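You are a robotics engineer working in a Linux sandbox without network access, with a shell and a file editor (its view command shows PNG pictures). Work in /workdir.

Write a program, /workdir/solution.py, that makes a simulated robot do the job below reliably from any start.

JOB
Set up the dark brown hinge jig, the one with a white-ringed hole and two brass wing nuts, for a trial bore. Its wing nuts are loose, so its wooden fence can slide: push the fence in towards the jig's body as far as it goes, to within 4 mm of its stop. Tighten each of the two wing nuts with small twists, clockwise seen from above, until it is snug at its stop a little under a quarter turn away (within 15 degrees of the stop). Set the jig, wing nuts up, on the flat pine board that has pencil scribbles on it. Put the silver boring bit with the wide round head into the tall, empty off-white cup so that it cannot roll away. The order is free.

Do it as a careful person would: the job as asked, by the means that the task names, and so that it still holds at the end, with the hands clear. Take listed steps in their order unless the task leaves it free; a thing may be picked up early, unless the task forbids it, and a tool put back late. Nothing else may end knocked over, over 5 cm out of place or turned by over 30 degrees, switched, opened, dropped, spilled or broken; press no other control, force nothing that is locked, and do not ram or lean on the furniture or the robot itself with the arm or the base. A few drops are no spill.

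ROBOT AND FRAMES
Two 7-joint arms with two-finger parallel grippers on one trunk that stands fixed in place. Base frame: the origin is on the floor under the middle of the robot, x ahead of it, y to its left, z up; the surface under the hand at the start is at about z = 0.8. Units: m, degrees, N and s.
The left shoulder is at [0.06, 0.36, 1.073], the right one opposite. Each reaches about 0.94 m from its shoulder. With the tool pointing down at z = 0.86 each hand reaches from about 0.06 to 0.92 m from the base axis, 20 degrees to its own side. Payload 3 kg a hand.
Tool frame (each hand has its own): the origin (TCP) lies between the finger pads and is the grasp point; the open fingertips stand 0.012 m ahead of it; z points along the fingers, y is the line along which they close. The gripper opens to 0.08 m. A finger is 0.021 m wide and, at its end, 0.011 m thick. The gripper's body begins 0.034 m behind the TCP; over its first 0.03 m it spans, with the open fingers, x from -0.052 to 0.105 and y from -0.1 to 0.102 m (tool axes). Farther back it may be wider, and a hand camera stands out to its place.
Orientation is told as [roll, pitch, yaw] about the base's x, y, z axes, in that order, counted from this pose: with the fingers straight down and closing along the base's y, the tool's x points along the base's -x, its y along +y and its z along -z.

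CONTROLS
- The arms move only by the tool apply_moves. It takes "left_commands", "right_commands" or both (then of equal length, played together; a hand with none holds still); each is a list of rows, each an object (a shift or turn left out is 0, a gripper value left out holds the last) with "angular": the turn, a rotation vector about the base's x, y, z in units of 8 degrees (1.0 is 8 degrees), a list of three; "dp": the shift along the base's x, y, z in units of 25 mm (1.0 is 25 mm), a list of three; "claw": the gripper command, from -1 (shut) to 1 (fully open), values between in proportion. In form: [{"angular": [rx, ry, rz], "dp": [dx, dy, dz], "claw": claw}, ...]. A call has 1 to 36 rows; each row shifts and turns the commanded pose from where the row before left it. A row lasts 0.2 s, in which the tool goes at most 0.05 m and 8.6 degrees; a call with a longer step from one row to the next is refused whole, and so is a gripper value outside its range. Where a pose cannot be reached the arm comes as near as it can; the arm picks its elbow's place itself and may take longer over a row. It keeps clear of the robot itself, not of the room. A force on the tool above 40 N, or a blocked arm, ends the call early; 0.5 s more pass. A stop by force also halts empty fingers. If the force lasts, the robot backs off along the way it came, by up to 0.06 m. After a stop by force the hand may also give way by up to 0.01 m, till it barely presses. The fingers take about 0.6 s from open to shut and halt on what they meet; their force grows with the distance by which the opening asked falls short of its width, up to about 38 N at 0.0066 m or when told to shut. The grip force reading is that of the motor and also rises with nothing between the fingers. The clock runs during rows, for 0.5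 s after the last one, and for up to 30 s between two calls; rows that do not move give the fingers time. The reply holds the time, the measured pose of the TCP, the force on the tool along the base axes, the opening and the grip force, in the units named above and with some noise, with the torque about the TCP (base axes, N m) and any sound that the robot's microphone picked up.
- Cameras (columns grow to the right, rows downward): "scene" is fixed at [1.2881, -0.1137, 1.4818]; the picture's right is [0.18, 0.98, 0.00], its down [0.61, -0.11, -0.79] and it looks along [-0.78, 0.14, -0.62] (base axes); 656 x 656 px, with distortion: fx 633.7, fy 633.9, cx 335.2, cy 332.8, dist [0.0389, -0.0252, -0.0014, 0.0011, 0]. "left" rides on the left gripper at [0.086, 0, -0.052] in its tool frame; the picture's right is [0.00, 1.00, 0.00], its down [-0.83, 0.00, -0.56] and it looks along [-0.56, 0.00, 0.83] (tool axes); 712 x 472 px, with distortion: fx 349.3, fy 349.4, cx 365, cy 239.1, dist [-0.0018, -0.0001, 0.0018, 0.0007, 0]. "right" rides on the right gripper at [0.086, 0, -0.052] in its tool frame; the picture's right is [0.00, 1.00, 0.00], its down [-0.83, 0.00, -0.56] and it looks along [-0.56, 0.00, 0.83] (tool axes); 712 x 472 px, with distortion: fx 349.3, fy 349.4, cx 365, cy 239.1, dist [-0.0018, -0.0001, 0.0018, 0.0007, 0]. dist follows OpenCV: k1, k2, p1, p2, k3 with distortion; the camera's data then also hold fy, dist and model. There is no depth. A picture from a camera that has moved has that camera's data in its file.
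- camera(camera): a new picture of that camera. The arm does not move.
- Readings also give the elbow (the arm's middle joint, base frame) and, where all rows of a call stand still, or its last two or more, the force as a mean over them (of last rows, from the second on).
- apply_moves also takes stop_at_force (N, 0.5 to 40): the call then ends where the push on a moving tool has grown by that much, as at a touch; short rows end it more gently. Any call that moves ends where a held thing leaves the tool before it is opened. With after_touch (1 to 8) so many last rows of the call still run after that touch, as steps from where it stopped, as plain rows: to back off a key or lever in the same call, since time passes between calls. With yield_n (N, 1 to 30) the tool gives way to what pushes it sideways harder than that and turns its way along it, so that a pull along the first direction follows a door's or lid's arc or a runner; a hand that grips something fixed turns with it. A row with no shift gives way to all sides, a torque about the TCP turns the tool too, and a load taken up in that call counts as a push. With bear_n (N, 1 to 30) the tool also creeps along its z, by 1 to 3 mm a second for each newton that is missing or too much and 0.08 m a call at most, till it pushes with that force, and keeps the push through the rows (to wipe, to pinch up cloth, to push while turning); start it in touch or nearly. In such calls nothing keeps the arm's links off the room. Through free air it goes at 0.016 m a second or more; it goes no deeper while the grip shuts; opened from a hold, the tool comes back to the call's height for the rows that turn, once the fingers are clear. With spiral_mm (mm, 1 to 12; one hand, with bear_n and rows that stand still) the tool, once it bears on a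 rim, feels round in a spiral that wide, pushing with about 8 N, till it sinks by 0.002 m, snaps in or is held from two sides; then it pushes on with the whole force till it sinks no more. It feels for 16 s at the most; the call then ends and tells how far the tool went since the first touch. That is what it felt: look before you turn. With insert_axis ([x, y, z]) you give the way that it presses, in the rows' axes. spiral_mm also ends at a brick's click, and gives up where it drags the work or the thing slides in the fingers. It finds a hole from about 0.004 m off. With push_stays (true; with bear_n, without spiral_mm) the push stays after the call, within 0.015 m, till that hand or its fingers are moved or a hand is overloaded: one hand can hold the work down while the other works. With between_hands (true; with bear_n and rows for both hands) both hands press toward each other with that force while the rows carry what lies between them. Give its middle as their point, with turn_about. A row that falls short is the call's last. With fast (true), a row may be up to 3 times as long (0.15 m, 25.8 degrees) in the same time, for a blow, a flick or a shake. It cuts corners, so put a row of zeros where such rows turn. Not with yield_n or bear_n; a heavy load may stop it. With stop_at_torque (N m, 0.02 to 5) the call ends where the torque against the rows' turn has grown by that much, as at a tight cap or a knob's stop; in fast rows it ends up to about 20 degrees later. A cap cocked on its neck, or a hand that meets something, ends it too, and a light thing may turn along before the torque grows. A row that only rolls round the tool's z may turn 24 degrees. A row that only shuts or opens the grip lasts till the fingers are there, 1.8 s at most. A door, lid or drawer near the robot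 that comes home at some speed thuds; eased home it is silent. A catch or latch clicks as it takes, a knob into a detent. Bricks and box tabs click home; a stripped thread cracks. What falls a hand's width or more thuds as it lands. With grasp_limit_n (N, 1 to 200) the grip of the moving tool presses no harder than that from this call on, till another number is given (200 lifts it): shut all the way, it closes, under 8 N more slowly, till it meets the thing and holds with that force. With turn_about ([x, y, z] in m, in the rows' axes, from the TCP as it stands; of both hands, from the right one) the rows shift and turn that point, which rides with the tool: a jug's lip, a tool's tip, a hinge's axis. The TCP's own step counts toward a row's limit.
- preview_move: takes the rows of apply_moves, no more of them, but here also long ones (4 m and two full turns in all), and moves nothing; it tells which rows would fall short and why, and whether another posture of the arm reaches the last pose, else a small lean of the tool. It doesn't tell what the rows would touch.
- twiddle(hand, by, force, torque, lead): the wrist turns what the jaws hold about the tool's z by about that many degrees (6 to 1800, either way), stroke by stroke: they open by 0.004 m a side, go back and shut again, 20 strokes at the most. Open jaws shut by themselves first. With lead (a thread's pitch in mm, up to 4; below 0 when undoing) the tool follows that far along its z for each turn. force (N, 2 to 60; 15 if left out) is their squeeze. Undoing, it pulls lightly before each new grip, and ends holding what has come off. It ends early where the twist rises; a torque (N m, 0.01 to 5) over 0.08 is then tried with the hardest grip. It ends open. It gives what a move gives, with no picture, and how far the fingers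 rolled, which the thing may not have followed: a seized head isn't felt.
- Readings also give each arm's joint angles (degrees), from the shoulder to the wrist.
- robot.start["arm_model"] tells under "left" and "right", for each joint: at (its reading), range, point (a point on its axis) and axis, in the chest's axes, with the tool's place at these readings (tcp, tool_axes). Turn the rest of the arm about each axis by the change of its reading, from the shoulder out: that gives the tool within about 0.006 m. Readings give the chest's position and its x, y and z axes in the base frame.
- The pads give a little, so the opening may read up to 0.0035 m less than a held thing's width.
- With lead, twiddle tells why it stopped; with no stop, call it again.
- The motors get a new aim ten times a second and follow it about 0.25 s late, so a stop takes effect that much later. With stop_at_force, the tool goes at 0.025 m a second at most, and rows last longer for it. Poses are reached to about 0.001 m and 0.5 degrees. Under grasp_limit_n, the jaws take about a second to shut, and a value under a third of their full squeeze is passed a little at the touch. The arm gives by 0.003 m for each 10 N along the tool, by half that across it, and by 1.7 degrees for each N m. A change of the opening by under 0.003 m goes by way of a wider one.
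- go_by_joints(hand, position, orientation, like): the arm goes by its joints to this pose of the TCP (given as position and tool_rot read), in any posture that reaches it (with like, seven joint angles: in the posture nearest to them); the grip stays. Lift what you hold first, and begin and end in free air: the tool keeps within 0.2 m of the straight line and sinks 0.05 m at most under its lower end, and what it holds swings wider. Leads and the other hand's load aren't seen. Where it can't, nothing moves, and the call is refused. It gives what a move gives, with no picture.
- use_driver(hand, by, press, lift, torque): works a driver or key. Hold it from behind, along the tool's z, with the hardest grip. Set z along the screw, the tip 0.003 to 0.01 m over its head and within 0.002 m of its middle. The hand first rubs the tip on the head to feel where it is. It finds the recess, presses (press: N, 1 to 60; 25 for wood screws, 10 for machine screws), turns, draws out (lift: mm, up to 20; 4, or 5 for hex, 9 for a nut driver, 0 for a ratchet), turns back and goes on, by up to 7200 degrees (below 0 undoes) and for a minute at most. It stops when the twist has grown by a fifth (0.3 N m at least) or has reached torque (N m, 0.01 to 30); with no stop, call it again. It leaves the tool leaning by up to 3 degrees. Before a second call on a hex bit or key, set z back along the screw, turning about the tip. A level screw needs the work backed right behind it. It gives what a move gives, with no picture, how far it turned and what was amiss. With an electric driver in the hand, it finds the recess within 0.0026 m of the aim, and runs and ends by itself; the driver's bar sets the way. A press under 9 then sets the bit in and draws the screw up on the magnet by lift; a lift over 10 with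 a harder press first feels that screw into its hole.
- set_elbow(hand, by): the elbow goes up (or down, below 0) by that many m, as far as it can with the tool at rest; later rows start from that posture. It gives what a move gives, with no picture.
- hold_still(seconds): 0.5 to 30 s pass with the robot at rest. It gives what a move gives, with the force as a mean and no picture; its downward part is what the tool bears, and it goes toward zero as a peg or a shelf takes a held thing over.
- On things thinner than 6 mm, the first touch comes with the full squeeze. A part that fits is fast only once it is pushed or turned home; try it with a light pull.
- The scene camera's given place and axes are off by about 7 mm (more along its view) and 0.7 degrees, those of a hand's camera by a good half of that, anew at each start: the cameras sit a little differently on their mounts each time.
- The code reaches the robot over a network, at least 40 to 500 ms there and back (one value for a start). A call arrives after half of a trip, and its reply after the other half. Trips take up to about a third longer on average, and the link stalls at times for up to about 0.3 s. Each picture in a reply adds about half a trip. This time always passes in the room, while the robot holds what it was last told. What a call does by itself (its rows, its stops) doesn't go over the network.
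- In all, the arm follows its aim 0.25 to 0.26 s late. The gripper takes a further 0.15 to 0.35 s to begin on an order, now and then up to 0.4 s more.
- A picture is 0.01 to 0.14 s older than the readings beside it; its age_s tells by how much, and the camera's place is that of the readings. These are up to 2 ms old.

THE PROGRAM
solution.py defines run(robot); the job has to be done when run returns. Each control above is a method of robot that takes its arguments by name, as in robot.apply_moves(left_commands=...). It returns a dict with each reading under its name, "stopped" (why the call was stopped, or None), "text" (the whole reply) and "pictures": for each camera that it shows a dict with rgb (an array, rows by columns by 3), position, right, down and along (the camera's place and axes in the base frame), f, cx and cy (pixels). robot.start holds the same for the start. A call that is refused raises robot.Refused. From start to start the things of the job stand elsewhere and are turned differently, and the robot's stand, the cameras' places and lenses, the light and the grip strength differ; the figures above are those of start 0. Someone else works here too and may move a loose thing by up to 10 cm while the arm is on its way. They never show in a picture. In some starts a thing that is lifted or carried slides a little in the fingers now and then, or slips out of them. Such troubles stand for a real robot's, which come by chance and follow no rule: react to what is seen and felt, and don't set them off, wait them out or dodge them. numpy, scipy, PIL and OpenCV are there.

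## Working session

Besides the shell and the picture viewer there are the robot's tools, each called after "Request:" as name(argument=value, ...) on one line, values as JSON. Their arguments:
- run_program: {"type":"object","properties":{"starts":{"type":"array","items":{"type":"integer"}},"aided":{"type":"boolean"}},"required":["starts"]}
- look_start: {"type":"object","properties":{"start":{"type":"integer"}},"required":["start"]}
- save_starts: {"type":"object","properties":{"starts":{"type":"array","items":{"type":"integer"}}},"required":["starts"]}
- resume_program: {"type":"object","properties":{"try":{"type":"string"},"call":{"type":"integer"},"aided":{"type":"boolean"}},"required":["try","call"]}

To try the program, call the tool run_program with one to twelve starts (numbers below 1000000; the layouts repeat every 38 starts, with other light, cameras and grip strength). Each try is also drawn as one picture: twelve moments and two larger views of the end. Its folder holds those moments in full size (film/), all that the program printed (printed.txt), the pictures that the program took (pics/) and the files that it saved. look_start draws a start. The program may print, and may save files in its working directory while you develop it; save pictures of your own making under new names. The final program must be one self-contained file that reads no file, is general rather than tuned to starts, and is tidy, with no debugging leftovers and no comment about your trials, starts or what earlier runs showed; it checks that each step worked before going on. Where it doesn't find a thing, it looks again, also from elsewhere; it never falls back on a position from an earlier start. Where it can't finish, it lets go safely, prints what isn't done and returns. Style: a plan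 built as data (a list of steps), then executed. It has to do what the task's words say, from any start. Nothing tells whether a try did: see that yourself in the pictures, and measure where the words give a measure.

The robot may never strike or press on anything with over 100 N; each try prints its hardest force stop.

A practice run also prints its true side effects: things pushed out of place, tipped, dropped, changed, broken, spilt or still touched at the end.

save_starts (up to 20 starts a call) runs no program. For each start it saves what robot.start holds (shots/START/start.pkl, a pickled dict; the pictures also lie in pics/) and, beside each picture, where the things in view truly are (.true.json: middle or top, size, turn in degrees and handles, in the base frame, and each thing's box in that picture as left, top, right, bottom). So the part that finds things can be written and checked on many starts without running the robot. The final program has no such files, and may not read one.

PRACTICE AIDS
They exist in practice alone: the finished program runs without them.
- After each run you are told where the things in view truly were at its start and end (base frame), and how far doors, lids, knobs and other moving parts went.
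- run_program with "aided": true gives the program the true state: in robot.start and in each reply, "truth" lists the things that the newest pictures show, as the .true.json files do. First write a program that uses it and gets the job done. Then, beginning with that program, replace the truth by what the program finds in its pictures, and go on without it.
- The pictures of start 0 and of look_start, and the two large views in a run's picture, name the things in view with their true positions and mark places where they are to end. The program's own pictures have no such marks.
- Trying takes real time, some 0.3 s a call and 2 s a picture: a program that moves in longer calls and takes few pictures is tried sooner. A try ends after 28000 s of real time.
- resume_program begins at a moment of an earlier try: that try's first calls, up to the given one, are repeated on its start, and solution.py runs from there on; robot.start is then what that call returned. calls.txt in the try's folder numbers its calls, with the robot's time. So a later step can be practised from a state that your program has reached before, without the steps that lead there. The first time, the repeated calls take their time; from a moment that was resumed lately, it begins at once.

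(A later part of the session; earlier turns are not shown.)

```bash
cd /workdir && cat src/a_*.py src/b_*.py
```

```text
"""Sets up the hinge jig for a trial bore and puts the boring bit into the cup.

The hand cameras find the things by their edges and measure a height map of the bench. Every grasp and path is
chosen against that map and the arms' reach. PLAN, at the end of the file, lists the steps and their checks.
A pose of a thing is [x, y, z, yaw, pitch, roll]; a pose of a hand is a place and a rotation matrix.
"""
import itertools
from collections import Counter, namedtuple
from functools import partial

import cv2
import numpy as np
from scipy import fft
from scipy.optimize import least_squares
from scipy.spatial.transform import Rotation

TABLE = 0.8
BOARD_TOP = TABLE + 0.019
CUP_RIM = TABLE + 0.09
TRAVEL = 0.97  # a hand moves freely from this height on
UP = np.array([0.0, 0.0, 1.0])
LEVEL = np.array([1.0, 1.0, 0.0])

FINGERS_DOWN = np.diag([-1.0, 1.0, -1.0])
FINGERTIP, WRIST = 0.012, 0.207  # how far they are ahead of the TCP and behind it
CAMERA_AT = np.array([0.086, 0.0, -0.052])
SIGHT = np.array([-0.438, 0.0, 0.899])  # from the camera to the middle of what the fingers leave in view
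CAMERA_AXES = np.array([[0.0, 1.0, 0.0], [-0.8266, 0.0, -0.5628], [-0.5628, 0.0, 0.8266]])


class Trouble(Exception):
    """An action did not go as expected."""


class Mishap(Trouble):
    """A thing slipped or was moved, which may be no fault of the way that was chosen."""


class Refusal(Trouble):
    """The robot would not make a move."""


class Missing(Trouble):
    """A thing was not found, however it was looked for."""


# ---------------------------------------------------------------------------------------------------- geometry

def turn(yaw, pitch=0.0, roll=0.0):
    angles = np.stack(np.broadcast_arrays(yaw, pitch, roll), -1)
    return Rotation.from_euler("ZYX", angles, degrees=True).as_matrix()


def tool(yaw, pitch=0.0, roll=0.0):
    return turn(yaw, pitch, roll) @ FINGERS_DOWN


def angles_of(rot):
    """Yaw, pitch and roll of a hand."""
    return Rotation.from_matrix(rot @ FINGERS_DOWN).as_euler("ZYX", degrees=True)


def frame(pose):
    return turn(*pose[3:])


def placed(points, pose):
    """Points of a thing, from its own frame into the base frame."""
    return np.asarray(points) @ frame(pose).T + pose[:3]


def carried(points, places, rots):
    """The same points in many poses at once."""
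    return points @ np.swapaxes(rots, -1, -2) + places[..., None, :]


def at_height(place, z):
    return place[..., :3] * LEVEL + np.multiply.outer(z, UP)


def wrap(angle, period=360.0):
    return (angle + period / 2) % period - period / 2


def apart(a, b):
    """The level distance between two places."""
    return np.linalg.norm(a[..., :2] - b[..., :2], axis=-1)


def mesh(*ranges):
    """Every combination of the given values, one to a row."""
    return np.array(list(itertools.product(*ranges)), float)


def sheet(x0, x1, y0, y1, z, step=0.014):
    """Points that cover a level rectangle."""
    return mesh(np.linspace(x0, x1, int((x1 - x0) / step) + 2), np.linspace(y0, y1, int((y1 - y0) / step) + 2), [z])


def gripper_shape(opening):
    """Points on the gripper's underside, in the tool frame."""
    fingers = [(x, side * (opening / 2 + y), z) for x in (-0.009, 0.009) for side in (-1, 1)
               for y, z in ((0.0, FINGERTIP), (0.011, FINGERTIP), (0.022, -0.007), (0.028, -0.028))]
    return np.vstack([fingers, sheet(-0.03, 0.03, -0.101, 0.101, -0.034), sheet(-0.052, 0.105, -0.022, 0.022, -0.034)])


# -------------------------------------------------------------------------------------------------------- arms

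class Chain:
    """Kinematics of one arm, for many poses at once. Joint angles are in radians."""

    REST = np.radians([0, 10, 0, 110, 0, 65, -45])
    SWUNG = np.radians([-60, 0, 75, 0, 55, 0, 0])
    FOLDED = np.radians([0, -35, 0, 50, 0, -30, 0])
    PARKED = np.radians([-3, -31, -41, 130, -20, 76, 11])  # the hand out to the side, the shoulder facing ahead

    def __init__(self, model, chest, chest_axes):
        axes = np.array(chest_axes).T
        self.at = np.radians(model["at"])
        self.low = np.radians(model["range"])[:, 0] + np.radians([6, 12, 6, 30, 6, 6, 6])
        self.high = np.radians(model["range"])[:, 1] - np.radians([6, 12, 6, 2, 6, 6, 6])
        self.points = np.array(model["point"]) @ axes.T + chest
        self.axes = np.array(model["axis"]) @ axes.T
        self.axes /= np.linalg.norm(self.axes, axis=1, keepdims=True)
        self.tcp = axes @ model["tcp"] + chest
        self.tool_axes = Rotation.from_matrix(axes @ np.array(model["tool_axes"]).T).as_matrix()
        self.shoulder = self.points[0]
        self.sense = np.sign(self.axes[0, 2])

    def forward(self, joints):
        rot, shift = np.tile(np.eye(3), (len(joints), 1, 1)), np.zeros((len(joints), 3))
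        points, axes = [], []
        for j in range(7):
            points.append(rot @ self.points[j] + shift)
            axes.append(rot @ self.axes[j])
            cross = np.cross(np.eye(3), self.axes[j])
            angle = (joints[:, j] - self.at[j])[:, None, None]
            rot = rot @ (np.eye(3) + np.sin(angle) * cross + (1 - np.cos(angle)) * (cross @ cross))
            shift = points[-1] - rot @ self.points[j]
        return rot @ self.tcp + shift, rot @ self.tool_axes, np.stack(points, 1), np.stack(axes, 1)

    def solve(self, places, rots, joints):
        """Joint angles for the poses, starting from the given ones, and which of the poses they reach."""
        joints = np.clip(joints, self.low, self.high)
        for _ in range(35):
            tcp, rot, points, axes = self.forward(joints)
            error = np.hstack([places - tcp, 0.3 * Rotation.from_matrix(rots @ rot.transpose(0, 2, 1)).as_rotvec()])
            if np.abs(error).max() < 3e-4:
                break
            rates = np.concatenate([np.cross(axes, tcp[:, None] - points), 0.3 * axes], 2)
            pull = (rates @ error[..., None])[..., 0]
            rates *= ~((joints <= self.low) & (pull < 0) | (joints >= self.high) & (pull > 0))[..., None]
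            step = (rates @ np.linalg.solve(rates.transpose(0, 2, 1) @ rates + 2e-4 * np.eye(6), error[..., None]))[..., 0]
            joints = np.clip(joints + step / np.maximum(1, np.abs(step).max(1, keepdims=True) / 0.3), self.low, self.high)
        return joints, (np.linalg.norm(error, axis=1) < 0.0015) & (points[:, 3, 2] > self.shoulder[2] - 0.02)

    def postures(self, places, rots):
        """Like solve, from a plain posture; the elbow swings aside only where the hand is close to the shoulder."""
        bearing = np.arctan2(places[:, 1] - self.shoulder[1], places[:, 0] - self.shoulder[0])
        yaw = np.arctan2(-rots[:, 1, 0] - rots[:, 0, 1], rots[:, 1, 1] - rots[:, 0, 0])
        plain = np.tile(self.REST, (len(rots), 1))
        plain[:, 0] = self.sense * bearing
        plain[:, 6] += wrap(self.sense * (bearing - yaw) - self.REST[6], 2 * np.pi)
        joints, ok = self.solve(places, rots, plain)
        for swing in (-1, 1):
            todo = ~ok & (apart(places, self.shoulder) < 0.45)
            if todo.any():
                joints[todo], ok[todo] = self.solve(places[todo], rots[todo], plain[todo] + self.FOLDED + swing * self.SWUNG)
        return joints, ok

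    def strain(self, joints, places, rots):
        """How awkward each posture is: a swung elbow, joints near their limits, or the hand close to a shoulder."""
        room = np.minimum(joints - self.low, self.high - joints)
        cramp = np.maximum(0.31 - np.linalg.norm(places - WRIST * rots[:, :, 2] - self.shoulder, axis=1), 0)
        ends = carried(np.array([(0.105, 0, -0.05), (0, 0.1, -0.05), (0, -0.1, -0.05)]), places, rots)
        cramp += np.maximum(0.215 - apart(np.abs(ends), np.abs(self.shoulder)).min(1), 0)
        return 0.5 * np.abs(joints[:, 2]) + 3 * np.maximum(0.2 - room, 0).sum(1) + 100 * cramp


# A thing in a hand: the fingers' opening, and its origin, axes and outer points in the tool frame.
Load = namedtuple("Load", "thing width offset axes points")


class Arm:
    """One arm with its gripper and camera, and its latest readings."""

    def __init__(self, robot, hand):
        start = robot.start
        self.robot, self.hand = robot, hand
        self.side = 1 if hand == "left" else -1
        self.chain = Chain(start["arm_model"][hand], np.array(start["chest position"]), start["chest axes"])
        self.mount = np.zeros(6)  # how far the camera sits off its given place and axes
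        self.load = None
        self.aim = None  # the commanded pose; rows count from it
        self.read(start)

    def read(self, reply):
        self.place = np.array(reply[self.hand + "_position"])
        self.rot = tool(*reply[self.hand + "_tool_rot"][::-1])
        self.joints = np.radians(reply[self.hand + "_joint angles"])
        self.opening = reply[self.hand + "_opening"]
        self.stopped = reply.get("stopped")
        if (self.stopped or self.aim is None or np.linalg.norm(self.aim[0] - self.place) > 0.005
                or np.abs(self.aim[1] - self.rot).max() > 0.03):
            self.aim = self.place, self.rot

    def holds(self):
        return self.load is not None and self.opening > self.load.width - 0.005

    def effort(self, *poses, from_here=False):
        """For many ways at once: the joints at the first pose, and how awkward it is to go through the poses in turn."""
        count = max(max(place.size // 3, rot.size // 9) for place, rot in poses)
        joints, postures, costs = np.tile(self.joints, (count, 1)), [], np.zeros(count)
        for place, rot in poses:
            pose = np.broadcast_to(place, (count, 3)), np.broadcast_to(rot, (count, 3, 3))
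            joints, ok = self.chain.solve(*pose, joints) if postures or from_here else self.chain.postures(*pose)
            postures.append(joints)
            costs = np.maximum(costs, np.where(ok, self.chain.strain(joints, *pose), np.inf))
        return postures[0], costs + 0.03 * np.abs(postures[0] - self.joints).sum(1)

    def call(self, control, **arguments):
        try:
            self.read(control(**arguments))
        except self.robot.Refused as refusal:
            self.aim = self.place, self.rot
            raise Refusal(f"the {self.hand} arm refused a move ({refusal})") from None
        if self.load and (not self.holds() or "left the tool" in (self.stopped or "")):
            self.load = self.load._replace(width=np.inf)
            raise Mishap(f"{self.load.thing.name} slipped out of the {self.hand} hand")
        if "left the tool" in (self.stopped or ""):
            raise Mishap("the other hand lost what it held")

    def play(self, rows, **options):
        for first in range(0, len(rows), 36):
            self.call(self.robot.apply_moves, **{self.hand + "_commands": rows[first:first + 36]}, **options)
            if self.stopped:
                break

    def glide(self, *poses, pace=0.02, swing=7.0, **options):
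        """Straight lines through the poses, at most pace metres and swing degrees a row."""
        rows = []
        for place, rot in poses:
            shift, spin = place - self.aim[0], Rotation.from_matrix(rot @ self.aim[1].T).as_rotvec(degrees=True)
            count = int(max(np.linalg.norm(shift) / pace, np.linalg.norm(spin) / swing)) + 1
            rows += [{"dp": (shift / count / 0.025).tolist(), "angular": (spin / count / 8).tolist()}] * count
            self.aim = place, rot
        self.play(rows, **options)

    def move(self, *poses):
        """A glide through free air that has to arrive."""
        self.glide(*poses)
        self.expect(poses[-1][0], 0.008)

    def feel(self, place, rot, force):
        """A slow glide that ends at the first touch. Returns how far it fell short."""
        self.glide((place, rot), pace=0.005, swing=2.5, stop_at_force=force)
        return np.linalg.norm(self.place - place)

    def creep(self, place, rot, force=6):
        """A slow glide that may meet nothing until just before its end."""
        if self.feel(place, rot, force) > 0.004:
            self.expect(place, 0.007)

    def expect(self, place, within):
        if self.stopped or np.linalg.norm(self.place - place) > within:
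            raise Trouble(f"the {self.hand} hand {'was stopped' if self.stopped else 'fell short'} on its way")

    def free_level(self):
        return TRAVEL + (0.06 if self.load else 0)

    def rise(self):
        if self.place[2] < self.free_level() - 0.01:
            self.glide((at_height(self.place, self.free_level()), self.rot))

    def jump(self, place, rot, like=None):
        """Goes by the joints to a pose in free air, in a posture like the given one; if need be by way of the middle."""
        self.rise()
        try:
            self.swing(place, rot, like)
        except Refusal:
            self.swing(np.array([0.5, 0.3 * self.side, 1.12]), tool(0))
            self.swing(place, rot, like)

    def swing(self, place, rot, like=None):
        like = self.effort((place, rot))[0][0] if like is None else like
        self.aim = place, rot
        self.call(self.robot.go_by_joints, hand=self.hand, position=place.tolist(),
                  orientation=angles_of(rot)[::-1].tolist(), like=np.degrees(like).tolist())
        self.expect(place, 0.006)

    def park(self):
        (place,), (rot,), _, _ = self.chain.forward(Chain.PARKED[None])
        if np.linalg.norm(self.place - place) > 0.02:
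            self.jump(place, rot, Chain.PARKED)

    def open(self, opening):
        self.load = None
        if abs(self.opening - opening) > 0.001:
            self.play([{"claw": min(opening, 0.08) / 0.04 - 1}])

    def shut(self, least, most, what):
        """Shuts the fingers, which have to come to rest at an opening between the two given."""
        self.play([{"claw": -1.0}])
        if not least <= self.opening <= most:
            raise Trouble(f"the fingers are {1000 * self.opening:.0f} mm apart, so they do not hold {what}")

    def take(self, thing, place, rot, points):
        """Notes that the fingers hold a thing whose origin and axes are as given."""
        offset, axes = self.rot.T @ (place - self.place), self.rot.T @ rot
        self.load = Load(thing, self.opening, offset, axes, points @ axes.T + offset)

    def let_go(self, play=0.006):
        """Opens the fingers by so much and draws them back."""
        self.open(self.opening + play)
        self.glide((self.place - 0.05 * self.rot[:, 2], self.rot), pace=0.008)
        self.rise()

    def picture(self):
        self.call(self.robot.hold_still, seconds=0.5)
        return Picture(self.robot.camera(camera=self.hand)["pictures"][self.hand], self.mount, self.opening)
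```

```bash
cd /workdir && cat src/c_*.py src/d_*.py
```

```text
# ---------------------------------------------------------------------------------------------------- pictures

def blur(image, sigma):
    return cv2.GaussianBlur(image, (0, 0), sigma)


def box(image, size):
    return cv2.blur(image, (size, size))


def disc(radius):
    return cv2.getStructuringElement(cv2.MORPH_ELLIPSE, (2 * radius + 1,) * 2)


def sample(layer, pixels):
    values = cv2.remap(layer, pixels.reshape(-1, pixels.shape[-2], 2).astype(np.float32), None, cv2.INTER_LINEAR)
    return values.reshape(pixels.shape[:-1] + layer.shape[2:])


def edge_field(tones, clear, axes):
    """For each cell: the cosine and sine of twice the direction of the edge there, and the edge's strength."""
    du, dv = np.gradient(tones * np.float32([1, 2, 2]), axis=axes)
    uu, uv, vv = (du * du).sum(2), (du * dv).sum(2), (dv * dv).sum(2)
    scale = clear / (uu + vv + 12 * np.median((uu + vv)[clear] if clear.any() else 1) + 1e-9)
    return np.dstack([(vv - uu) * scale, -2 * uv * scale, (uu + vv) * scale]).astype(np.float32)


class Grid:
    """Square cells on a level plane: rows run along the base's x, columns along its y."""

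    def __init__(self, centre, half_x, half_y, cell):
        self.cell = cell
        self.shape = (2 * round(half_x / cell) + 1, 2 * round(half_y / cell) + 1)
        self.corner = np.array(centre[:2]) - cell * (np.array(self.shape) // 2)

    def places(self, cells, z):
        xy = self.corner + self.cell * np.asarray(cells)
        return np.concatenate([xy, np.full(xy.shape[:-1] + (1,), z)], -1)

    def plane(self):
        return self.places(np.moveaxis(np.indices(self.shape), 0, -1), TABLE)

    def index(self, places):
        cells = np.rint((places[..., :2] - self.corner) / self.cell).astype(int)
        return np.clip(cells[..., 0], 0, self.shape[0] - 1), np.clip(cells[..., 1], 0, self.shape[1] - 1)


WORKSPACE = Grid((0.62, -0.03), 0.46, 0.79, 0.003)


class Picture:
    """A hand camera's picture without its lens distortion.

    tones holds brightness, redness and yellowness as logarithms, measured from the picture's usual (the table's).
    clear is 1 where the picture shows the bench as it is now.
    """

    def __init__(self, data, mount, opening):
        self.mount = mount
        self.lens = np.array([[data["f"], 0, data["cx"]], [0, data.get("fy", data["f"]), data["cy"]], [0, 0, 1]])
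        self.place = np.array(data["position"], float)
        self.axes = Rotation.from_matrix(np.array([data["right"], data["down"], data["along"]]).T).as_matrix()
        rgb = np.ascontiguousarray(data["rgb"], np.uint8)
        maps = cv2.initUndistortRectifyMap(self.lens, np.array(data.get("dist", np.zeros(5)), float), None, self.lens,
                                           rgb.shape[1::-1], cv2.CV_32FC1)
        rgb = cv2.remap(rgb, *maps, cv2.INTER_CUBIC, borderMode=cv2.BORDER_REPLICATE).astype(np.float32) + 8
        self.clear = np.zeros(rgb.shape[:2], np.float32)
        self.clear[4:-4, 4:-4] = 1
        for side in (-1, 1):
            finger = [(x, side * (opening / 2 + y), z) for x in (-0.015, 0.015)
                      for y, z in ((-0.007, 0.018), (0.016, 0.018), (-0.007, -0.04), (0.034, -0.04))]
            pixels = (finger - CAMERA_AT) @ (self.lens @ CAMERA_AXES).T
            self.hide(pixels[:, :2] / pixels[:, 2:])
        red, green, blue = cv2.split(np.log(rgb))
        soft = max(1, 0.28 / (self.place[2] - TABLE))
        tones = np.dstack([blur(np.log(rgb.mean(2)), 0.8 * soft), blur(red - green, 1.3 * soft), blur(green - blue, 1.3 * soft)])
        self.tones = tones - np.median(tones[::4, ::4][self.clear[::4, ::4] > 0], axis=0)
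        self.edges = edge_field(self.tones, self.clear > 0, (1, 0))

    def hide(self, pixels):
        cv2.fillConvexPoly(self.clear, cv2.convexHull(np.clip(pixels, -5000, 5000).astype(np.int32)), 0)

    def pose(self, mount=None):
        mount = self.mount if mount is None else mount
        return self.place + self.axes @ mount[:3], self.axes @ Rotation.from_rotvec(mount[3:]).as_matrix()

    def project(self, places):
        place, axes = self.pose()
        seen = (places - place.astype(places.dtype)) @ (axes @ self.lens.T).astype(places.dtype)
        return seen[..., :2] / np.maximum(seen[..., 2:], 1e-3)

    def cast(self, pixels, mount=None):
        """Where the rays through these pixels meet the table."""
        place, axes = self.pose(mount)
        rays = np.c_[pixels, np.ones(len(pixels))] @ (axes @ np.linalg.inv(self.lens)).T
        return place + rays * ((TABLE - place[2]) / rays[:, 2:])

    def shows(self, places):
        return sample(self.clear, self.project(np.atleast_2d(places))) > 0.99

    def flat(self, layer, grid, z):
        """A layer of this picture as seen from above, were everything at the level z."""
        place, axes = self.pose()
        to_room = np.c_[[0, grid.cell, 0], [grid.cell, 0, 0], np.r_[grid.corner, z] - place]
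        return cv2.warpPerspective(layer, self.lens @ axes.T @ to_room, grid.shape[::-1],
                                   flags=cv2.INTER_LINEAR | cv2.WARP_INVERSE_MAP)

    def softened(self, grid):
        """The tones, blurred to suit the grid's cells, with clear as a fourth layer."""
        sigma = 0.33 * grid.cell * self.lens[0, 0] / (self.place[2] - TABLE)
        return np.dstack([blur(self.tones, sigma), cv2.erode(self.clear, disc(round(3 * sigma) + 1))])


def table_matches(a, b):
    """Pixels of two pictures that show the same spots of the table's grain."""
    middle = np.array([[a.lens[0, 2], 200.0]])
    grid = Grid((a.cast(middle)[0] + b.cast(middle)[0]) / 2, 0.27, 0.33, 0.0012)
    half, reach, grains, both = 15, 16, [], np.ones(grid.shape, np.float32)
    for picture in (a, b):
        light = picture.flat(picture.tones, grid, TABLE)[..., 0]
        detail = light - blur(light, 3)
        grains.append(detail / np.sqrt(blur(detail * detail, 6) + 1e-5))
        both *= picture.flat(picture.clear, grid, TABLE)
    both = cv2.erode(both, np.ones((2 * half + 13,) * 2)) > 0.99
    spots, shifts, edge = [], [], half + reach
    for row, col in itertools.product(*(range(edge, size - edge, 27) for size in grid.shape)):
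        if not both[row, col]:
            continue
        fit = cv2.matchTemplate(grains[1][row - edge:row + edge + 1, col - edge:col + edge + 1],
                                grains[0][row - half:row + half + 1, col - half:col + half + 1], cv2.TM_CCOEFF_NORMED)
        i, j = np.unravel_index(fit.argmax(), fit.shape)
        if min(i, j) > 0 and max(i, j) < 2 * reach:
            best, peaks = fit[i, j], ((i, fit[i - 1:i + 2, j].copy()), (j, fit[i, j - 1:j + 2].copy()))
            fit[max(i - 3, 0):i + 4, max(j - 3, 0):j + 4] = 0
            if best > max(0.35, 1.4 * fit.max()):
                spots.append((row, col))
                shifts.append([k - reach + (v[0] - v[2]) / (2 * (v[0] + v[2] - 2 * v[1]) - 1e-9) for k, v in peaks])
    spots, shifts = np.reshape(spots, (-1, 2)), np.reshape(shifts, (-1, 2))
    return a.project(grid.places(spots, TABLE)), b.project(grid.places(spots + shifts, TABLE))


def fit_mount(pictures, mount):
    """The shift and turn of a hand camera under which its pictures agree on the table's grain."""
    matches = [(a, b, *table_matches(a, b)) for a, b in itertools.combinations(pictures, 2) if apart(a.place, b.place) < 0.45]
    spread = np.array([0.003] * 3 + [0.006] * 3)

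    def misfit(guess):
        gaps = [(a.cast(one, guess) - b.cast(two, guess))[:, :2] for a, b, one, two in matches]
        return 1000 * np.concatenate(gaps + [np.zeros((0, 2))])

    for scale, power in ((4.0, 0.5), (1.5, 0.75), (0.6, 1), (0.5, 1)):
        weights = (1 + (misfit(mount) ** 2).sum(1, keepdims=True) / scale ** 2) ** -power
        mount = least_squares(lambda guess: np.r_[(weights * misfit(guess)).ravel(), guess / spread], mount, x_scale=spread).x
    return mount


# ------------------------------------------------------------------------------------------------------ things

def line(a, b, weight=1.0, facing=UP):
    """Short pieces of an edge given in millimetres: each has a place, a direction, a side it is seen from and a weight.

    A negative weight marks a spot that has to be free of edges.
    """
    a, b = np.array(a, float), np.array(b, float)
    length = np.linalg.norm(b - a)
    count = int(length / 3) + 1
    return [np.r_[(a + (b - a) * (k + 0.5) / count) / 1000, (b - a) / length, facing, weight] for k in range(count)]


def sides(corners):
    return zip(corners, corners[1:] + corners[:1])


def loop(corners, z, weight=1.0):
    return [piece for a, b in sides(corners) for piece in line((*a, z), (*b, z), weight)]


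def block(corners, top):
    feet = [piece for a, b in sides(corners) for piece in line((*a, 0), (*b, 0), 0.5, (b[1] - a[1], a[0] - b[0], 0))]
    return loop(corners, top) + feet


def rectangle(x0, x1, y0, y1):
    return [(x0, y0), (x1, y0), (x1, y1), (x0, y1)]


def circle(radius, y=0.0):
    return [(radius * np.cos(a), y + radius * np.sin(a)) for a in np.radians(range(0, 360, 10))]


def collar(x, radius, weight=1.0):
    return [piece for a, b in sides(circle(radius)) for piece in line((x, *a), (x, *b), weight, (1, 0, 0))]


# A thing rests with its origin at z and with a pitch; its plainest edges then lie at the given level.
# So many of the likeliest places are tried, as found by those edges or by the gleam of a shank.
Rest = namedtuple("Rest", "z pitch level yaws tries gleams", defaults=[3, False])
# The mean tones at these points of a thing have to lie between low and high.
Patch = namedtuple("Patch", "points low high")
# Edges that tell a thing from its look-alikes, and the agreement that they have to reach.
Mark = namedtuple("Mark", "edges least")
# least is the agreement from which a thing counts as seen; tilt is how far to search when it may lie askew.
Thing = namedtuple("Thing", "name edges rests patches least tilt mark", defaults=[None, None])

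JIG = Thing(
    "the hinge jig",
    np.array(block([(-70, -39), (70, -39), (70, 25), (56, 39), (-56, 39), (-70, 25)], 24)
             + loop(circle(17.5, 3), 24, 1.5) + loop(circle(24, 3), 24, 2) + loop(rectangle(31, 61, 15, 27), 24, 2)),
    [Rest(z, 0, z + 0.024, range(0, 360, 4)) for z in (TABLE, BOARD_TOP)],
    [Patch(sheet(-0.06, -0.03, 0.0, 0.025, 0.024), (-3, 0.04, -1), (0.3, 2, 1))], 0.33, (0.005, 5, 5))
BOARD = Thing(
    "the scribbled board", np.array(block(rectangle(-140, 140, -44.5, 44.5), 19)),
    [Rest(TABLE, 0, BOARD_TOP, range(0, 180, 2))],
    [Patch(sheet(-0.13, 0.13, -0.03, 0.03, 0.019), (-0.4, -0.1, -0.1), (3, 1, 1))], 0.35,
    mark=Mark(np.array([piece for x in range(-110, 110) for piece in line((x, -12, 19), (x, 12, 19))]), -0.02))
CUP = Thing(
    "the tall cup", np.array(loop(circle(40.5), 91) + loop(circle(37.5), 91)),
    [Rest(TABLE, 0, CUP_RIM, [0])],
    [Patch(np.c_[circle(39), [91] * 36] / 1000, (-0.3, -0.2, -0.2), (3, 0.2, 0.3))], 0.33)
# The bit's origin is where its head meets its shank, and its x runs up the shank.
BIT = Thing(
    "the boring bit",
    np.array([piece for y in (-5, -2.5, 0, 2.5, 5) for piece in line((2, y, 0), (70, y, 0), max(abs(y) / 5, 0.5))]
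             + [piece for x in (-14, 0) for a, b in sides(circle(17.5))
                for piece in line((x, *a), (x, *b), 1.5, (1.25 * (x + 7), *a))]
             + line((72, -4, 0), (72, 4, 0), 6)
             + [piece for y in (-5, 0, 5) for x in (-46, 76) for piece in line((x, y, 0), (x + 22, y, 0), -1.2)]
             + [piece for y in (-22, 22) for piece in line((15, y, 0), (80, y, 0), -0.5)]),
    [Rest(z + 0.016, 9, z + 0.013, range(0, 360, 6), 10, True) for z in (TABLE, BOARD_TOP)],
    [Patch(sheet(0.0, 0.07, y, y, 0.0), (-0.9, -0.12, -0.15), (3, 0.12, 0.15)) for y in (-0.018, 0.0, 0.018)],
    0.19, (0.005, 6, 0))
# Stood on its head, the bit shows as two rings: the back of the head and the end of the shank.
STANDING_BIT = BIT._replace(
    edges=np.array(collar(0, 17.7) + collar(72.5, 4.8) + collar(0, 27, -0.4)),
    rests=[Rest(z + 0.0125, -90, z + 0.0125, [0], tries) for z, tries in ((TABLE, 60), (BOARD_TOP, 20))],
    patches=[Patch(sheet(-0.001, 0.0, -0.015, 0.015, 0.0, 0.003), (-1.2, -0.15, -0.2), (3, 0.15, 0.2))],
    least=0.26, tilt=None, mark=Mark(np.array(collar(72.5, 4.8)), 0.2))

FENCE = np.array(block(rectangle(-74, 74, -69, -49), 26))
BLADE = np.array(loop(rectangle(-17, 17, -2.3, 2.3), 43))
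# A wing nut's pivot and the direction of its blade at the stop, in the jig's frame.
Wing = namedtuple("Wing", "pivot stop")
WINGS = [Wing((-0.05, -0.019, 0.0), 20), Wing((0.05, -0.019, 0.0), -20)]


def outline(thing):
    return thing.edges[thing.edges[:, 9] > 0, :3]


def standing(pose):
    """Whether a bit in this pose stands on its head."""
    return pose[4] < -45


def jig_footprint(gap, z):
    return sheet(-0.074, 0.074, -0.069 - gap, 0.039, z)


def jig_bulk(gap):
    blades = [sheet(x - 0.012, x + 0.012, y - 0.012, y + 0.012, 0.043) for (x, y, _), _ in WINGS]
    return np.vstack([jig_footprint(gap, 0.0), jig_footprint(gap, 0.026)] + blades)


def agreement(edges, poses, pictures):
    """For each pose, how well the pictures show these edges there: 0 by chance, near 1 at best."""
    rots = turn(*poses[:, 3:].T).transpose(0, 2, 1)
    places, along, facing = (np.float32(edges[:, k:k + 3] @ rots) for k in (0, 3, 6))
    places += poses[:, None, :3]
    total = full = 0
    for picture in pictures:
        pixels = picture.project(places)
        way = picture.project(places + 0.002 * along) - pixels
        u, v = np.moveaxis(way / (np.linalg.norm(way, axis=2, keepdims=True) + 1e-6), 2, 0)
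        cosine, sine, strength = np.moveaxis(sample(picture.edges, pixels), 2, 0)
        weights = edges[:, 9] * sample(picture.clear, pixels) * (((picture.place - places) * facing).sum(2) > 0)
        total = total + (weights * np.where(weights > 0, cosine * (u * u - v * v) + sine * 2 * u * v, strength)).sum(1)
        full = full + np.maximum(weights, 0).sum(1)
    return total / (full + 0.3 * np.maximum(edges[:, 9], 0).sum())


def refine(thing, pose, pictures, rounds=14, tilt=(0, 0, 0)):
    """The pose near the given one that agrees best with the pictures, and its agreement."""
    dice, edges = np.random.default_rng(0), thing.edges
    spread = np.array([0.005, 0.005, tilt[0], 0.25 / np.abs(edges[:, 0]).max(), tilt[1], tilt[2]])
    for _ in range(rounds):
        poses = np.vstack([pose, pose + spread * dice.standard_normal((60, 6))])
        best = poses[np.argsort(-agreement(edges, poses, pictures))[:8]]
        spread = 0.55 * spread + 0.45 * np.sqrt(((best - pose) ** 2).mean(0))
        pose = best.mean(0)
    return pose, agreement(edges, pose[None], pictures)[0]


def tones_at(places, pictures):
    """The mean tones that the pictures show at each row of places."""
    places, total, count = np.float32(places), 0, 1e-6
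    for picture in pictures:
        pixels = picture.project(places)
        clear = sample(picture.clear, pixels)[..., None]
        total, count = total + (clear * sample(picture.tones, pixels)).sum(-2), count + clear.sum(-2)
    return total / count


def coloured_like(thing, pose, pictures):
    tones = [tones_at(placed(patch.points, pose), pictures) for patch in thing.patches]
    return all((patch.low <= tone).all() and (tone <= patch.high).all() for patch, tone in zip(thing.patches, tones))


def from_above(pictures, grid, level, measure):
    """The mean over the pictures of a measure taken on their tones, were everything at that level."""
    total, count = 0, 0.5
    for picture in pictures:
        layers = picture.flat(picture.softened(grid), grid, level)
        clear = cv2.erode(layers[..., 3], disc(2)) > 0.99
        total, count = total + measure(layers[..., :3], clear), count + clear[..., None]
    return np.float32(total / count)


def outline_fits(thing, rest, pictures, grid):
    """For each yaw, a map of how well the thing's plainest edges fit with its origin in each cell."""
    size = [fft.next_fast_len(n + int(0.15 / grid.cell)) for n in grid.shape]
    spectrum = fft.rfft2(from_above(pictures, grid, rest.level, lambda *view: edge_field(*view, (0, 1))), size, (0, 1))
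    edges = thing.edges[np.abs(rest.z + thing.edges[:, :3] @ turn(0, rest.pitch)[2] - rest.level) < 0.012]
    for yaw in rest.yaws:
        cells = np.rint(edges[:, :3] @ turn(yaw, rest.pitch).T / grid.cell).astype(int)
        u, v, _ = turn(yaw, rest.pitch) @ edges[:, 3:6].T
        wanted, stencil = edges[:, 9] > 0, np.zeros(size + [3], np.float32)
        np.add.at(stencil, (-cells[:, 0], -cells[:, 1]), np.c_[(u * u - v * v) * wanted, 2 * u * v * wanted, ~wanted] * edges[:, 9:])
        yield yaw, fft.irfft2((spectrum * fft.rfft2(stencil, axes=(0, 1))).sum(2), size)[:grid.shape[0], :grid.shape[1]]


def gleam_fits(thing, rest, pictures, grid):
    """Like outline_fits, from the gleam along a shank: brighter than both its sides, and no longer than a shank."""
    light = from_above(pictures, grid, rest.level, lambda tones, clear: tones[..., :1] * clear[..., None])[..., 0]
    busy = blur(np.abs(light - blur(light, 0.008 / grid.cell)), 0.006 / grid.cell)

    def shifted(image, yaw, x, y):
        row, col, _ = turn(yaw) @ (x, y, 0) / grid.cell
        return cv2.warpAffine(image, np.array([[1, 0, -col], [0, 1, -row]]), grid.shape[::-1])

    for yaw in rest.yaws:
        stroke = sum(shifted(light, yaw, x, 0) for x in np.linspace(-0.012, 0.012, 7)) / 7
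        gleam = stroke - np.maximum(shifted(stroke, yaw, 0, 0.0055), shifted(stroke, yaw, 0, -0.0055))
        along = [shifted(gleam, yaw, x, 0) for x in (0.022, 0.055, -0.036, 0.09)]
        around = sum(shifted(busy, yaw, x, y) for x, y in ((0.05, 0.026), (0.05, -0.026), (0.098, 0), (-0.04, 0))) / 4
        yield yaw, (np.minimum(*along[:2]) - np.maximum(np.maximum(*along[2:]), 0)) / (0.02 + around)


def sightings(thing, rest, pictures, grid):
    """Rough poses of the thing in one way of resting, the likeliest first."""
    best, best_yaw = np.full(grid.shape, -np.inf), np.zeros(grid.shape)
    for yaw, fit in (gleam_fits if rest.gleams else outline_fits)(thing, rest, pictures, grid):
        best_yaw[fit > best] = yaw
        best = np.maximum(best, fit)
    peaks = np.argwhere(best == cv2.dilate(best, disc(5)))
    peaks = peaks[np.argsort(-best[tuple(peaks.T)])[:80]]
    return [np.r_[grid.places(peak, rest.z), best_yaw[tuple(peak)], rest.pitch, 0] for peak in peaks]


def candidates(thing, pictures, grid):
    """Forms and poses in which the pictures may show the thing, each with its agreement as a share of the least."""
    found = []
    for form in [BIT, STANDING_BIT] if thing is BIT else [thing]:
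        for rest in form.rests:
            rough = (pose for pose in sightings(form, rest, pictures, grid) if coloured_like(form, pose, pictures))
            for pose in itertools.islice(rough, rest.tries):
                views = [picture for picture in pictures if picture.shows(placed(outline(form), pose)).any()]
                pose, score = refine(form, pose, views, 8)
                if not form.mark or agreement(form.mark.edges, pose[None], views)[0] > form.mark.least:
                    found.append((form, pose, score / form.least))
    return sorted(found, key=lambda one: -one[2])


def recognise(thing, pictures, near):
    """The thing's pose if the pictures show it about that place, else None."""
    for form, rough, _ in candidates(thing, pictures, Grid(near, 0.2, 0.2, 0.002))[:2]:
        # Either rim of the bit's head can pass for the other, so the bit is also tried a head's thickness off.
        offsets = (-0.014, 0, 0.014) if form is BIT else [0]
        starts = [np.r_[at_height(placed((offset, 0, 0), rough), rough[2]), rough[3:]] for offset in offsets]
        pose, score = max((refine(form, start, pictures) for start in starts), key=lambda fit: fit[1])
        if form.tilt:
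            tilted, better = refine(form, pose, pictures, 20, form.tilt)
            if better > score + 0.07:
                pose, score = tilted, better
        if score > form.least:
            return pose
    return None


def fence_gap(pose, pictures):
    """How far the fence stands out from its stop."""
    gaps = np.arange(0.0, 0.022, 0.0005)
    poses = np.array([np.r_[placed((0, -gap, 0), pose), pose[3:]] for gap in gaps])
    return gaps[agreement(FENCE, poses, pictures).argmax()]


def wing_slack(wing, pose, pictures):
    """How many degrees a wing nut is short of its stop, from its blade's edges and yellow brass."""
    slacks = np.arange(-20.0, 100.0)
    poses = np.array([np.r_[placed(wing.pivot, pose), pose[3] + wing.stop + slack, 0, 0] for slack in slacks])
    blade = mesh(np.outer((-1, 1), (0.01, 0.012, 0.014, 0.016)).ravel(), [0], (0.037, 0.04, 0.0425))
    _, red, yellow = tones_at([placed(blade, one) for one in poses], pictures).T
    return slacks[(agreement(BLADE, poses, pictures) + 2 * (yellow - red)).argmax()]


def clutter_in_cup(pose, pictures):
    """The strength of the edges on as much of the cup's bottom as is in view; an empty cup is smooth there."""
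    bottom, strengths = placed(sheet(-0.016, 0.016, -0.016, 0.016, 0.005, 0.001), pose), []
    for picture in pictures:
        at_rim = bottom + (picture.place - bottom) * (CUP_RIM - TABLE) / (picture.place[2] - TABLE)
        strengths += list(sample(picture.edges, picture.project(bottom))[apart(at_rim, pose) < 0.031, 2])
    return sum(strengths) / (len(strengths) + 50)
```

```bash
cd /workdir && cat src/e_*.py src/f_*.py
```

```text
# ------------------------------------------------------------------------------------------------------ relief

def smoothed(costs, jump, step):
    """Sums the costs of each level along rows and columns, with a price on each change of level."""
    total = np.zeros_like(costs)
    for lines, out in ((costs, total), (costs.swapaxes(0, 1), total.swapaxes(0, 1))):
        for order in (range(len(lines)), reversed(range(len(lines)))):
            run = np.zeros_like(lines[0])
            for i in order:
                best = np.minimum(run, jump)
                best[:, 1:] = np.minimum(best[:, 1:], run[:, :-1] + step)
                best[:, :-1] = np.minimum(best[:, :-1], run[:, 1:] + step)
                run = lines[i] + best
                run -= run.min(1, keepdims=True)
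                out[i] += run
    return total


def measure_heights(pictures):
    """For each cell of the workspace, the level at which the pictures agree best; 0 beyond the table's edge."""
    levels, costs = np.float32(TABLE + np.arange(0, 0.108, 0.004)), []
    views = [picture.softened(WORKSPACE) for picture in pictures]
    for z in levels:
        sums = np.zeros((5,) + WORKSPACE.shape, np.float32)
        for picture, layers in zip(pictures, views):
            light, red, yellow, clear = cv2.split(picture.flat(layers, WORKSPACE, z))
            clear, detail = np.float32(clear > 0.99), light - box(light, 5)
            grain, tone = clear * detail / np.sqrt(box(detail * detail, 5) + 1e-4), clear * (light + 2 * (red + yellow))
            for total, part in zip(sums, (clear, grain, grain * grain, tone, tone * tone)):
                total += part
        count, grains, grain_squares, tones, tone_squares = sums
        agree = box(grains * grains - grain_squares, 5) / (box(count * (count - 1), 5) + 2)
        differ = np.sqrt(np.maximum(tone_squares - tones * tones / np.maximum(count, 1), 0) / np.maximum(count - 1, 1))
        costs.append(np.where(count > 1, 0.7 * np.minimum(box(differ, 3), 0.6) - agree, 0.14))
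    costs[0] -= 0.05
    heights = levels[smoothed(np.dstack(costs), 1.2, 0.2).argmin(2)]
    bare = np.uint8((heights == levels[0]) & (box(costs[0], 5) < -0.3))
    bare = cv2.morphologyEx(bare, cv2.MORPH_OPEN, disc(4), borderType=cv2.BORDER_CONSTANT, borderValue=0)
    bare[len(bare) // 3:] = 1
    table = cv2.fillConvexPoly(np.zeros_like(bare), cv2.convexHull(cv2.findNonZero(bare)), 1)
    return heights * cv2.erode(table, disc(5))


def stamped(points, reach):
    """A map of the highest of the points within so many cells."""
    tops = np.zeros(WORKSPACE.shape, np.float32)
    np.maximum.at(tops, WORKSPACE.index(points), points[:, 2])
    return cv2.dilate(tops, disc(reach))


class Relief:
    """The obstacles on the bench: the measured heights, less the thing at these points that is being worked on.

    A peak that lies wholly on that thing's rim is taken for a part of it.
    wide adds a margin all round, and on top of whatever is tall enough to carry parts too thin to be measured.
    """

    def __init__(self, heights, own):
        self.tight = np.where(heights <= stamped(own, 5) + 0.012, np.minimum(heights, np.float32(TABLE)), heights)
        self.tight = cv2.medianBlur(self.tight, 3)
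        _, peaks = cv2.connectedComponents(np.uint8(self.tight > TABLE + 0.03))
        self.tight[~np.isin(peaks, peaks[stamped(own, 9) == 0])] = TABLE
        raised = np.where(self.tight > TABLE + 0.03, np.maximum(self.tight + 0.008, TABLE + 0.068), self.tight)
        self.wide = cv2.dilate(raised, disc(6))

    def hits(self, points):
        """How many points of each set run into something."""
        return (self.tight[WORKSPACE.index(points)] > points[..., 2]).sum(-1)

    def clash(self, points):
        """Like hits, and near misses count a little."""
        return self.hits(points) + 0.1 * (self.wide[WORKSPACE.index(points)] > points[..., 2]).sum(-1)

    def uneven(self, places, half):
        """How much of the square round each place is anything but bare table."""
        cells = WORKSPACE.index(places[:, None] + sheet(-half, half, -half, half, 0.0))
        return (np.abs(self.tight[cells] - TABLE) > 0.006).mean(-1)

    def needs(self, points):
        """By how much each set of points has to be raised to clear everything."""
        return (self.wide[WORKSPACE.index(points)] - points[..., 2]).max(-1)


# ------------------------------------------------------------------------------------------------------- bench

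# A thing's pose and the close pictures that it was measured in.
Sight = namedtuple("Sight", "pose pictures")


class Bench:
    """The two arms, and what their cameras have seen."""

    # The left camera's x and y, and its hand's yaw and pitch; the right hand mirrors them.
    SURVEYS = ([(0.34, 0.08, 0, 26), (0.56, 0.1, -25, 8), (0.58, 0.38, 0, 5),
                (0.36, 0.36, -20, 32), (0.46, 0.62, 15, 25), (0.32, 0.62, 0, 30)],
               [(0.56, 0.02, -10, 8), (0.42, 0.16, -20, 36), (0.58, 0.26, 10, 5),
                (0.54, 0.54, 0, 15), (0.32, 0.48, -30, 30), (0.38, 0.7, 20, 32)])

    def __init__(self, robot):
        self.arms = [Arm(robot, "left"), Arm(robot, "right")]
        self.surveys = itertools.cycle(self.SURVEYS)
        self.pictures, self.heights = [], None
        self.sights = {}  # the things that are undisturbed since they were seen
        self.hunches = {}  # the pose that each thing seen so far should have now
        self.chosen, self.blamed = [], Counter()  # the options taken in this attempt, and in those that failed

    def other(self, arm):
        return self.arms[arm is self.arms[0]]

    def holder(self):
        return next(arm for arm in self.arms if arm.load)

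    def cheapest(self, costs, what):
        """The index of the best option. One counts as worse the more often it was taken in a failed attempt."""
        costs = np.array(costs)
        if not np.isfinite(costs.min()):
            raise Trouble(f"no hand reaches {what}")
        for (choice, k), failures in self.blamed.items():
            if choice == (what, costs.shape):
                costs[k] += 0.4 * failures ** 2
        k = np.unravel_index(costs.argmin(), costs.shape)
        self.chosen.append(((what, costs.shape), k))
        return k

    def attempt(self, action, *arguments):
        """Runs an action and returns its trouble, if any. The options that led to a trouble are blamed for it."""
        self.chosen = []
        try:
            action(*arguments)
        except Trouble as trouble:
            print(f"Setback: {trouble}.")
            self.blamed.update(dict.fromkeys(self.chosen, 0.5 if isinstance(trouble, Mishap) else 1))
            return trouble
        return None

    def relief(self, own=np.zeros((0, 3))):
        if self.heights is None:
            self.heights = measure_heights(self.pictures)
        if CUP.name not in self.hunches:
            return Relief(self.heights, own)
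        return Relief(np.maximum(self.heights, stamped(placed(outline(CUP), self.hunches[CUP.name]), 2)), own)

    def survey(self):
        """Pictures of the whole bench, in place of all earlier ones; they also tell how each camera sits."""
        views, self.pictures, self.heights = next(self.surveys), [], None
        for arm in self.arms:
            if self.other(arm).load:
                continue
            self.other(arm).park()
            rots = [tool(arm.side * yaw, pitch) for _, _, yaw, pitch in views]
            places = [(x, arm.side * y, 1.2) - rot @ CAMERA_AT for (x, y, _, _), rot in zip(views, rots)]
            pictures = []
            for place, rot in zip(places, rots):
                arm.jump(place, rot)
                pictures.append(arm.picture())
            arm.mount[:] = fit_mount(pictures, arm.mount.copy())
            self.pictures += pictures

    def look_at(self, target):
        """Three close pictures of a place, from different sides; none if it is out of reach."""
        rots = tool(*mesh(range(0, 360, 30), (-5, 10, 26, 42, 56), (-18, 0, 18)).T)
        rays = rots @ SIGHT
        for arm in sorted(self.arms, key=lambda one: apart(one.chain.shoulder, target) - bool(one.load)):
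            places = target - (0.32 if arm.load else 0.28) * rays - rots @ CAMERA_AT
            joints, costs = arm.effort((places, rots))
            costs += np.where(places[:, 2] > arm.free_level(), 6 * (1 + rays[:, 2]), np.inf)
            if np.isfinite(costs).sum() >= 3:
                break
        else:
            return []
        self.other(arm).park()
        pictures = []
        for _ in range(3):
            k = self.cheapest(costs + 0.15 * np.abs(joints - arm.joints).sum(1), "a view of it")
            arm.jump(places[k], rots[k], joints[k])
            pictures.append(arm.picture())
            costs += 10 * np.maximum(0.42 - np.linalg.norm(rays - rays[k], axis=1), 0)
        return pictures

    def guesses(self, thing):
        """Poses worth a close look: where the thing should be, then whatever is like it, in new surveys if need be."""
        if thing.name in self.hunches:
            yield self.hunches[thing.name]
        for attempt in range(3):
            if attempt or thing.name in self.hunches or not self.pictures:
                self.survey()
            found = []
            for _, pose, share in candidates(thing, self.pictures, WORKSPACE):
                if share > 0.7 and len(found) < 3 and all(apart(pose, one) > 0.12 for one in found):
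                    found.append(pose)
            yield from found

    def find(self, thing):
        """The sight of a thing; it is looked for unless it is undisturbed since it was last seen."""
        if thing.name in self.sights:
            return self.sights[thing.name]
        for guess in self.guesses(thing):
            for _ in range(3):
                pictures = self.look_at(placed(outline(thing), guess).mean(0))
                pose = recognise(thing, pictures, guess) if pictures else None
                if pose is None:
                    break
                if apart(pose, guess) > 0.015:
                    self.forget(thing, guess, pose)
                if apart(pose, guess) < 0.06:
                    self.pictures, self.heights = self.pictures[:12] + (self.pictures[12:] + pictures)[-18:], None
                    return self.note(thing, pose, pictures)
                guess = pose
        raise Missing(f"{thing.name} is nowhere to be seen")

    def note(self, thing, pose, pictures):
        self.hunches[thing.name], self.sights[thing.name] = pose, Sight(pose, pictures)
        return self.sights[thing.name]

    def forget(self, thing, *poses):
        """Blanks the thing out of the pictures so far, at each of these poses."""
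        points = 1.1 * (jig_bulk(0.02) if thing is JIG else outline(thing))
        for picture, pose in itertools.product(self.pictures, poses):
            places = placed(points, pose)
            places = np.vstack([places, at_height(places, TABLE)])
            if picture.shows(places).any():
                picture.hide(picture.project(places))

    def disturb(self, thing, place=None, yaw=None):
        """Notes that a thing may have moved, and to about where."""
        self.sights.pop(thing.name, None)
        if place is not None:
            before = self.hunches[thing.name]
            self.hunches[thing.name] = np.r_[place, before[3] if yaw is None else yaw, before[4:]]
            self.forget(thing, before, self.hunches[thing.name])

    def glance(self, arm, thing):
        """The thing's pose in one more picture from where the hand is, or None if it is not where it was seen."""
        known = self.sights[thing.name].pose
        pose, score = refine(thing, known, [arm.picture()])
        if score > thing.least - 0.1 and apart(pose, known) < (0.018 if thing is BIT else 0.008):
            return pose
        self.disturb(thing)
        return None

    def confirm(self, arm, thing):
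        """Like glance, for an action that has to start anew if the thing has moved."""
        pose = self.glance(arm, thing)
        if pose is None:
            raise Mishap(f"{thing.name} is no longer where it was seen")
        return pose

    def board_moved(self, holder):
        """Has the free hand look at the board from the side, past the one that holds the jig above it."""
        arm, known = self.other(holder), self.sights[BOARD.name].pose
        rot = tool(np.degrees(np.arctan2(known[1] - 0.58 * arm.side, known[0] - 0.36)), -22)
        arm.jump(known[:3] - 0.58 * rot @ SIGHT - rot @ CAMERA_AT, rot)
        picture = arm.picture()
        hand = np.vstack([gripper_shape(holder.opening)[16:], gripper_shape(holder.opening)[16:] - 0.12 * UP])
        for points in (holder.load.points, hand):
            picture.hide(picture.project(carried(points, holder.place, holder.rot)))
        here, score = refine(BOARD, known, [picture])
        pose = here if score > BOARD.least else recognise(BOARD, [picture], known)
        if pose is None or apart(pose, known) < 0.012 and abs(wrap(pose[3] - known[3], 180)) < 6:
            return False
        self.forget(BOARD, known, pose)
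        self.note(BOARD, pose, [picture])
        return True
```

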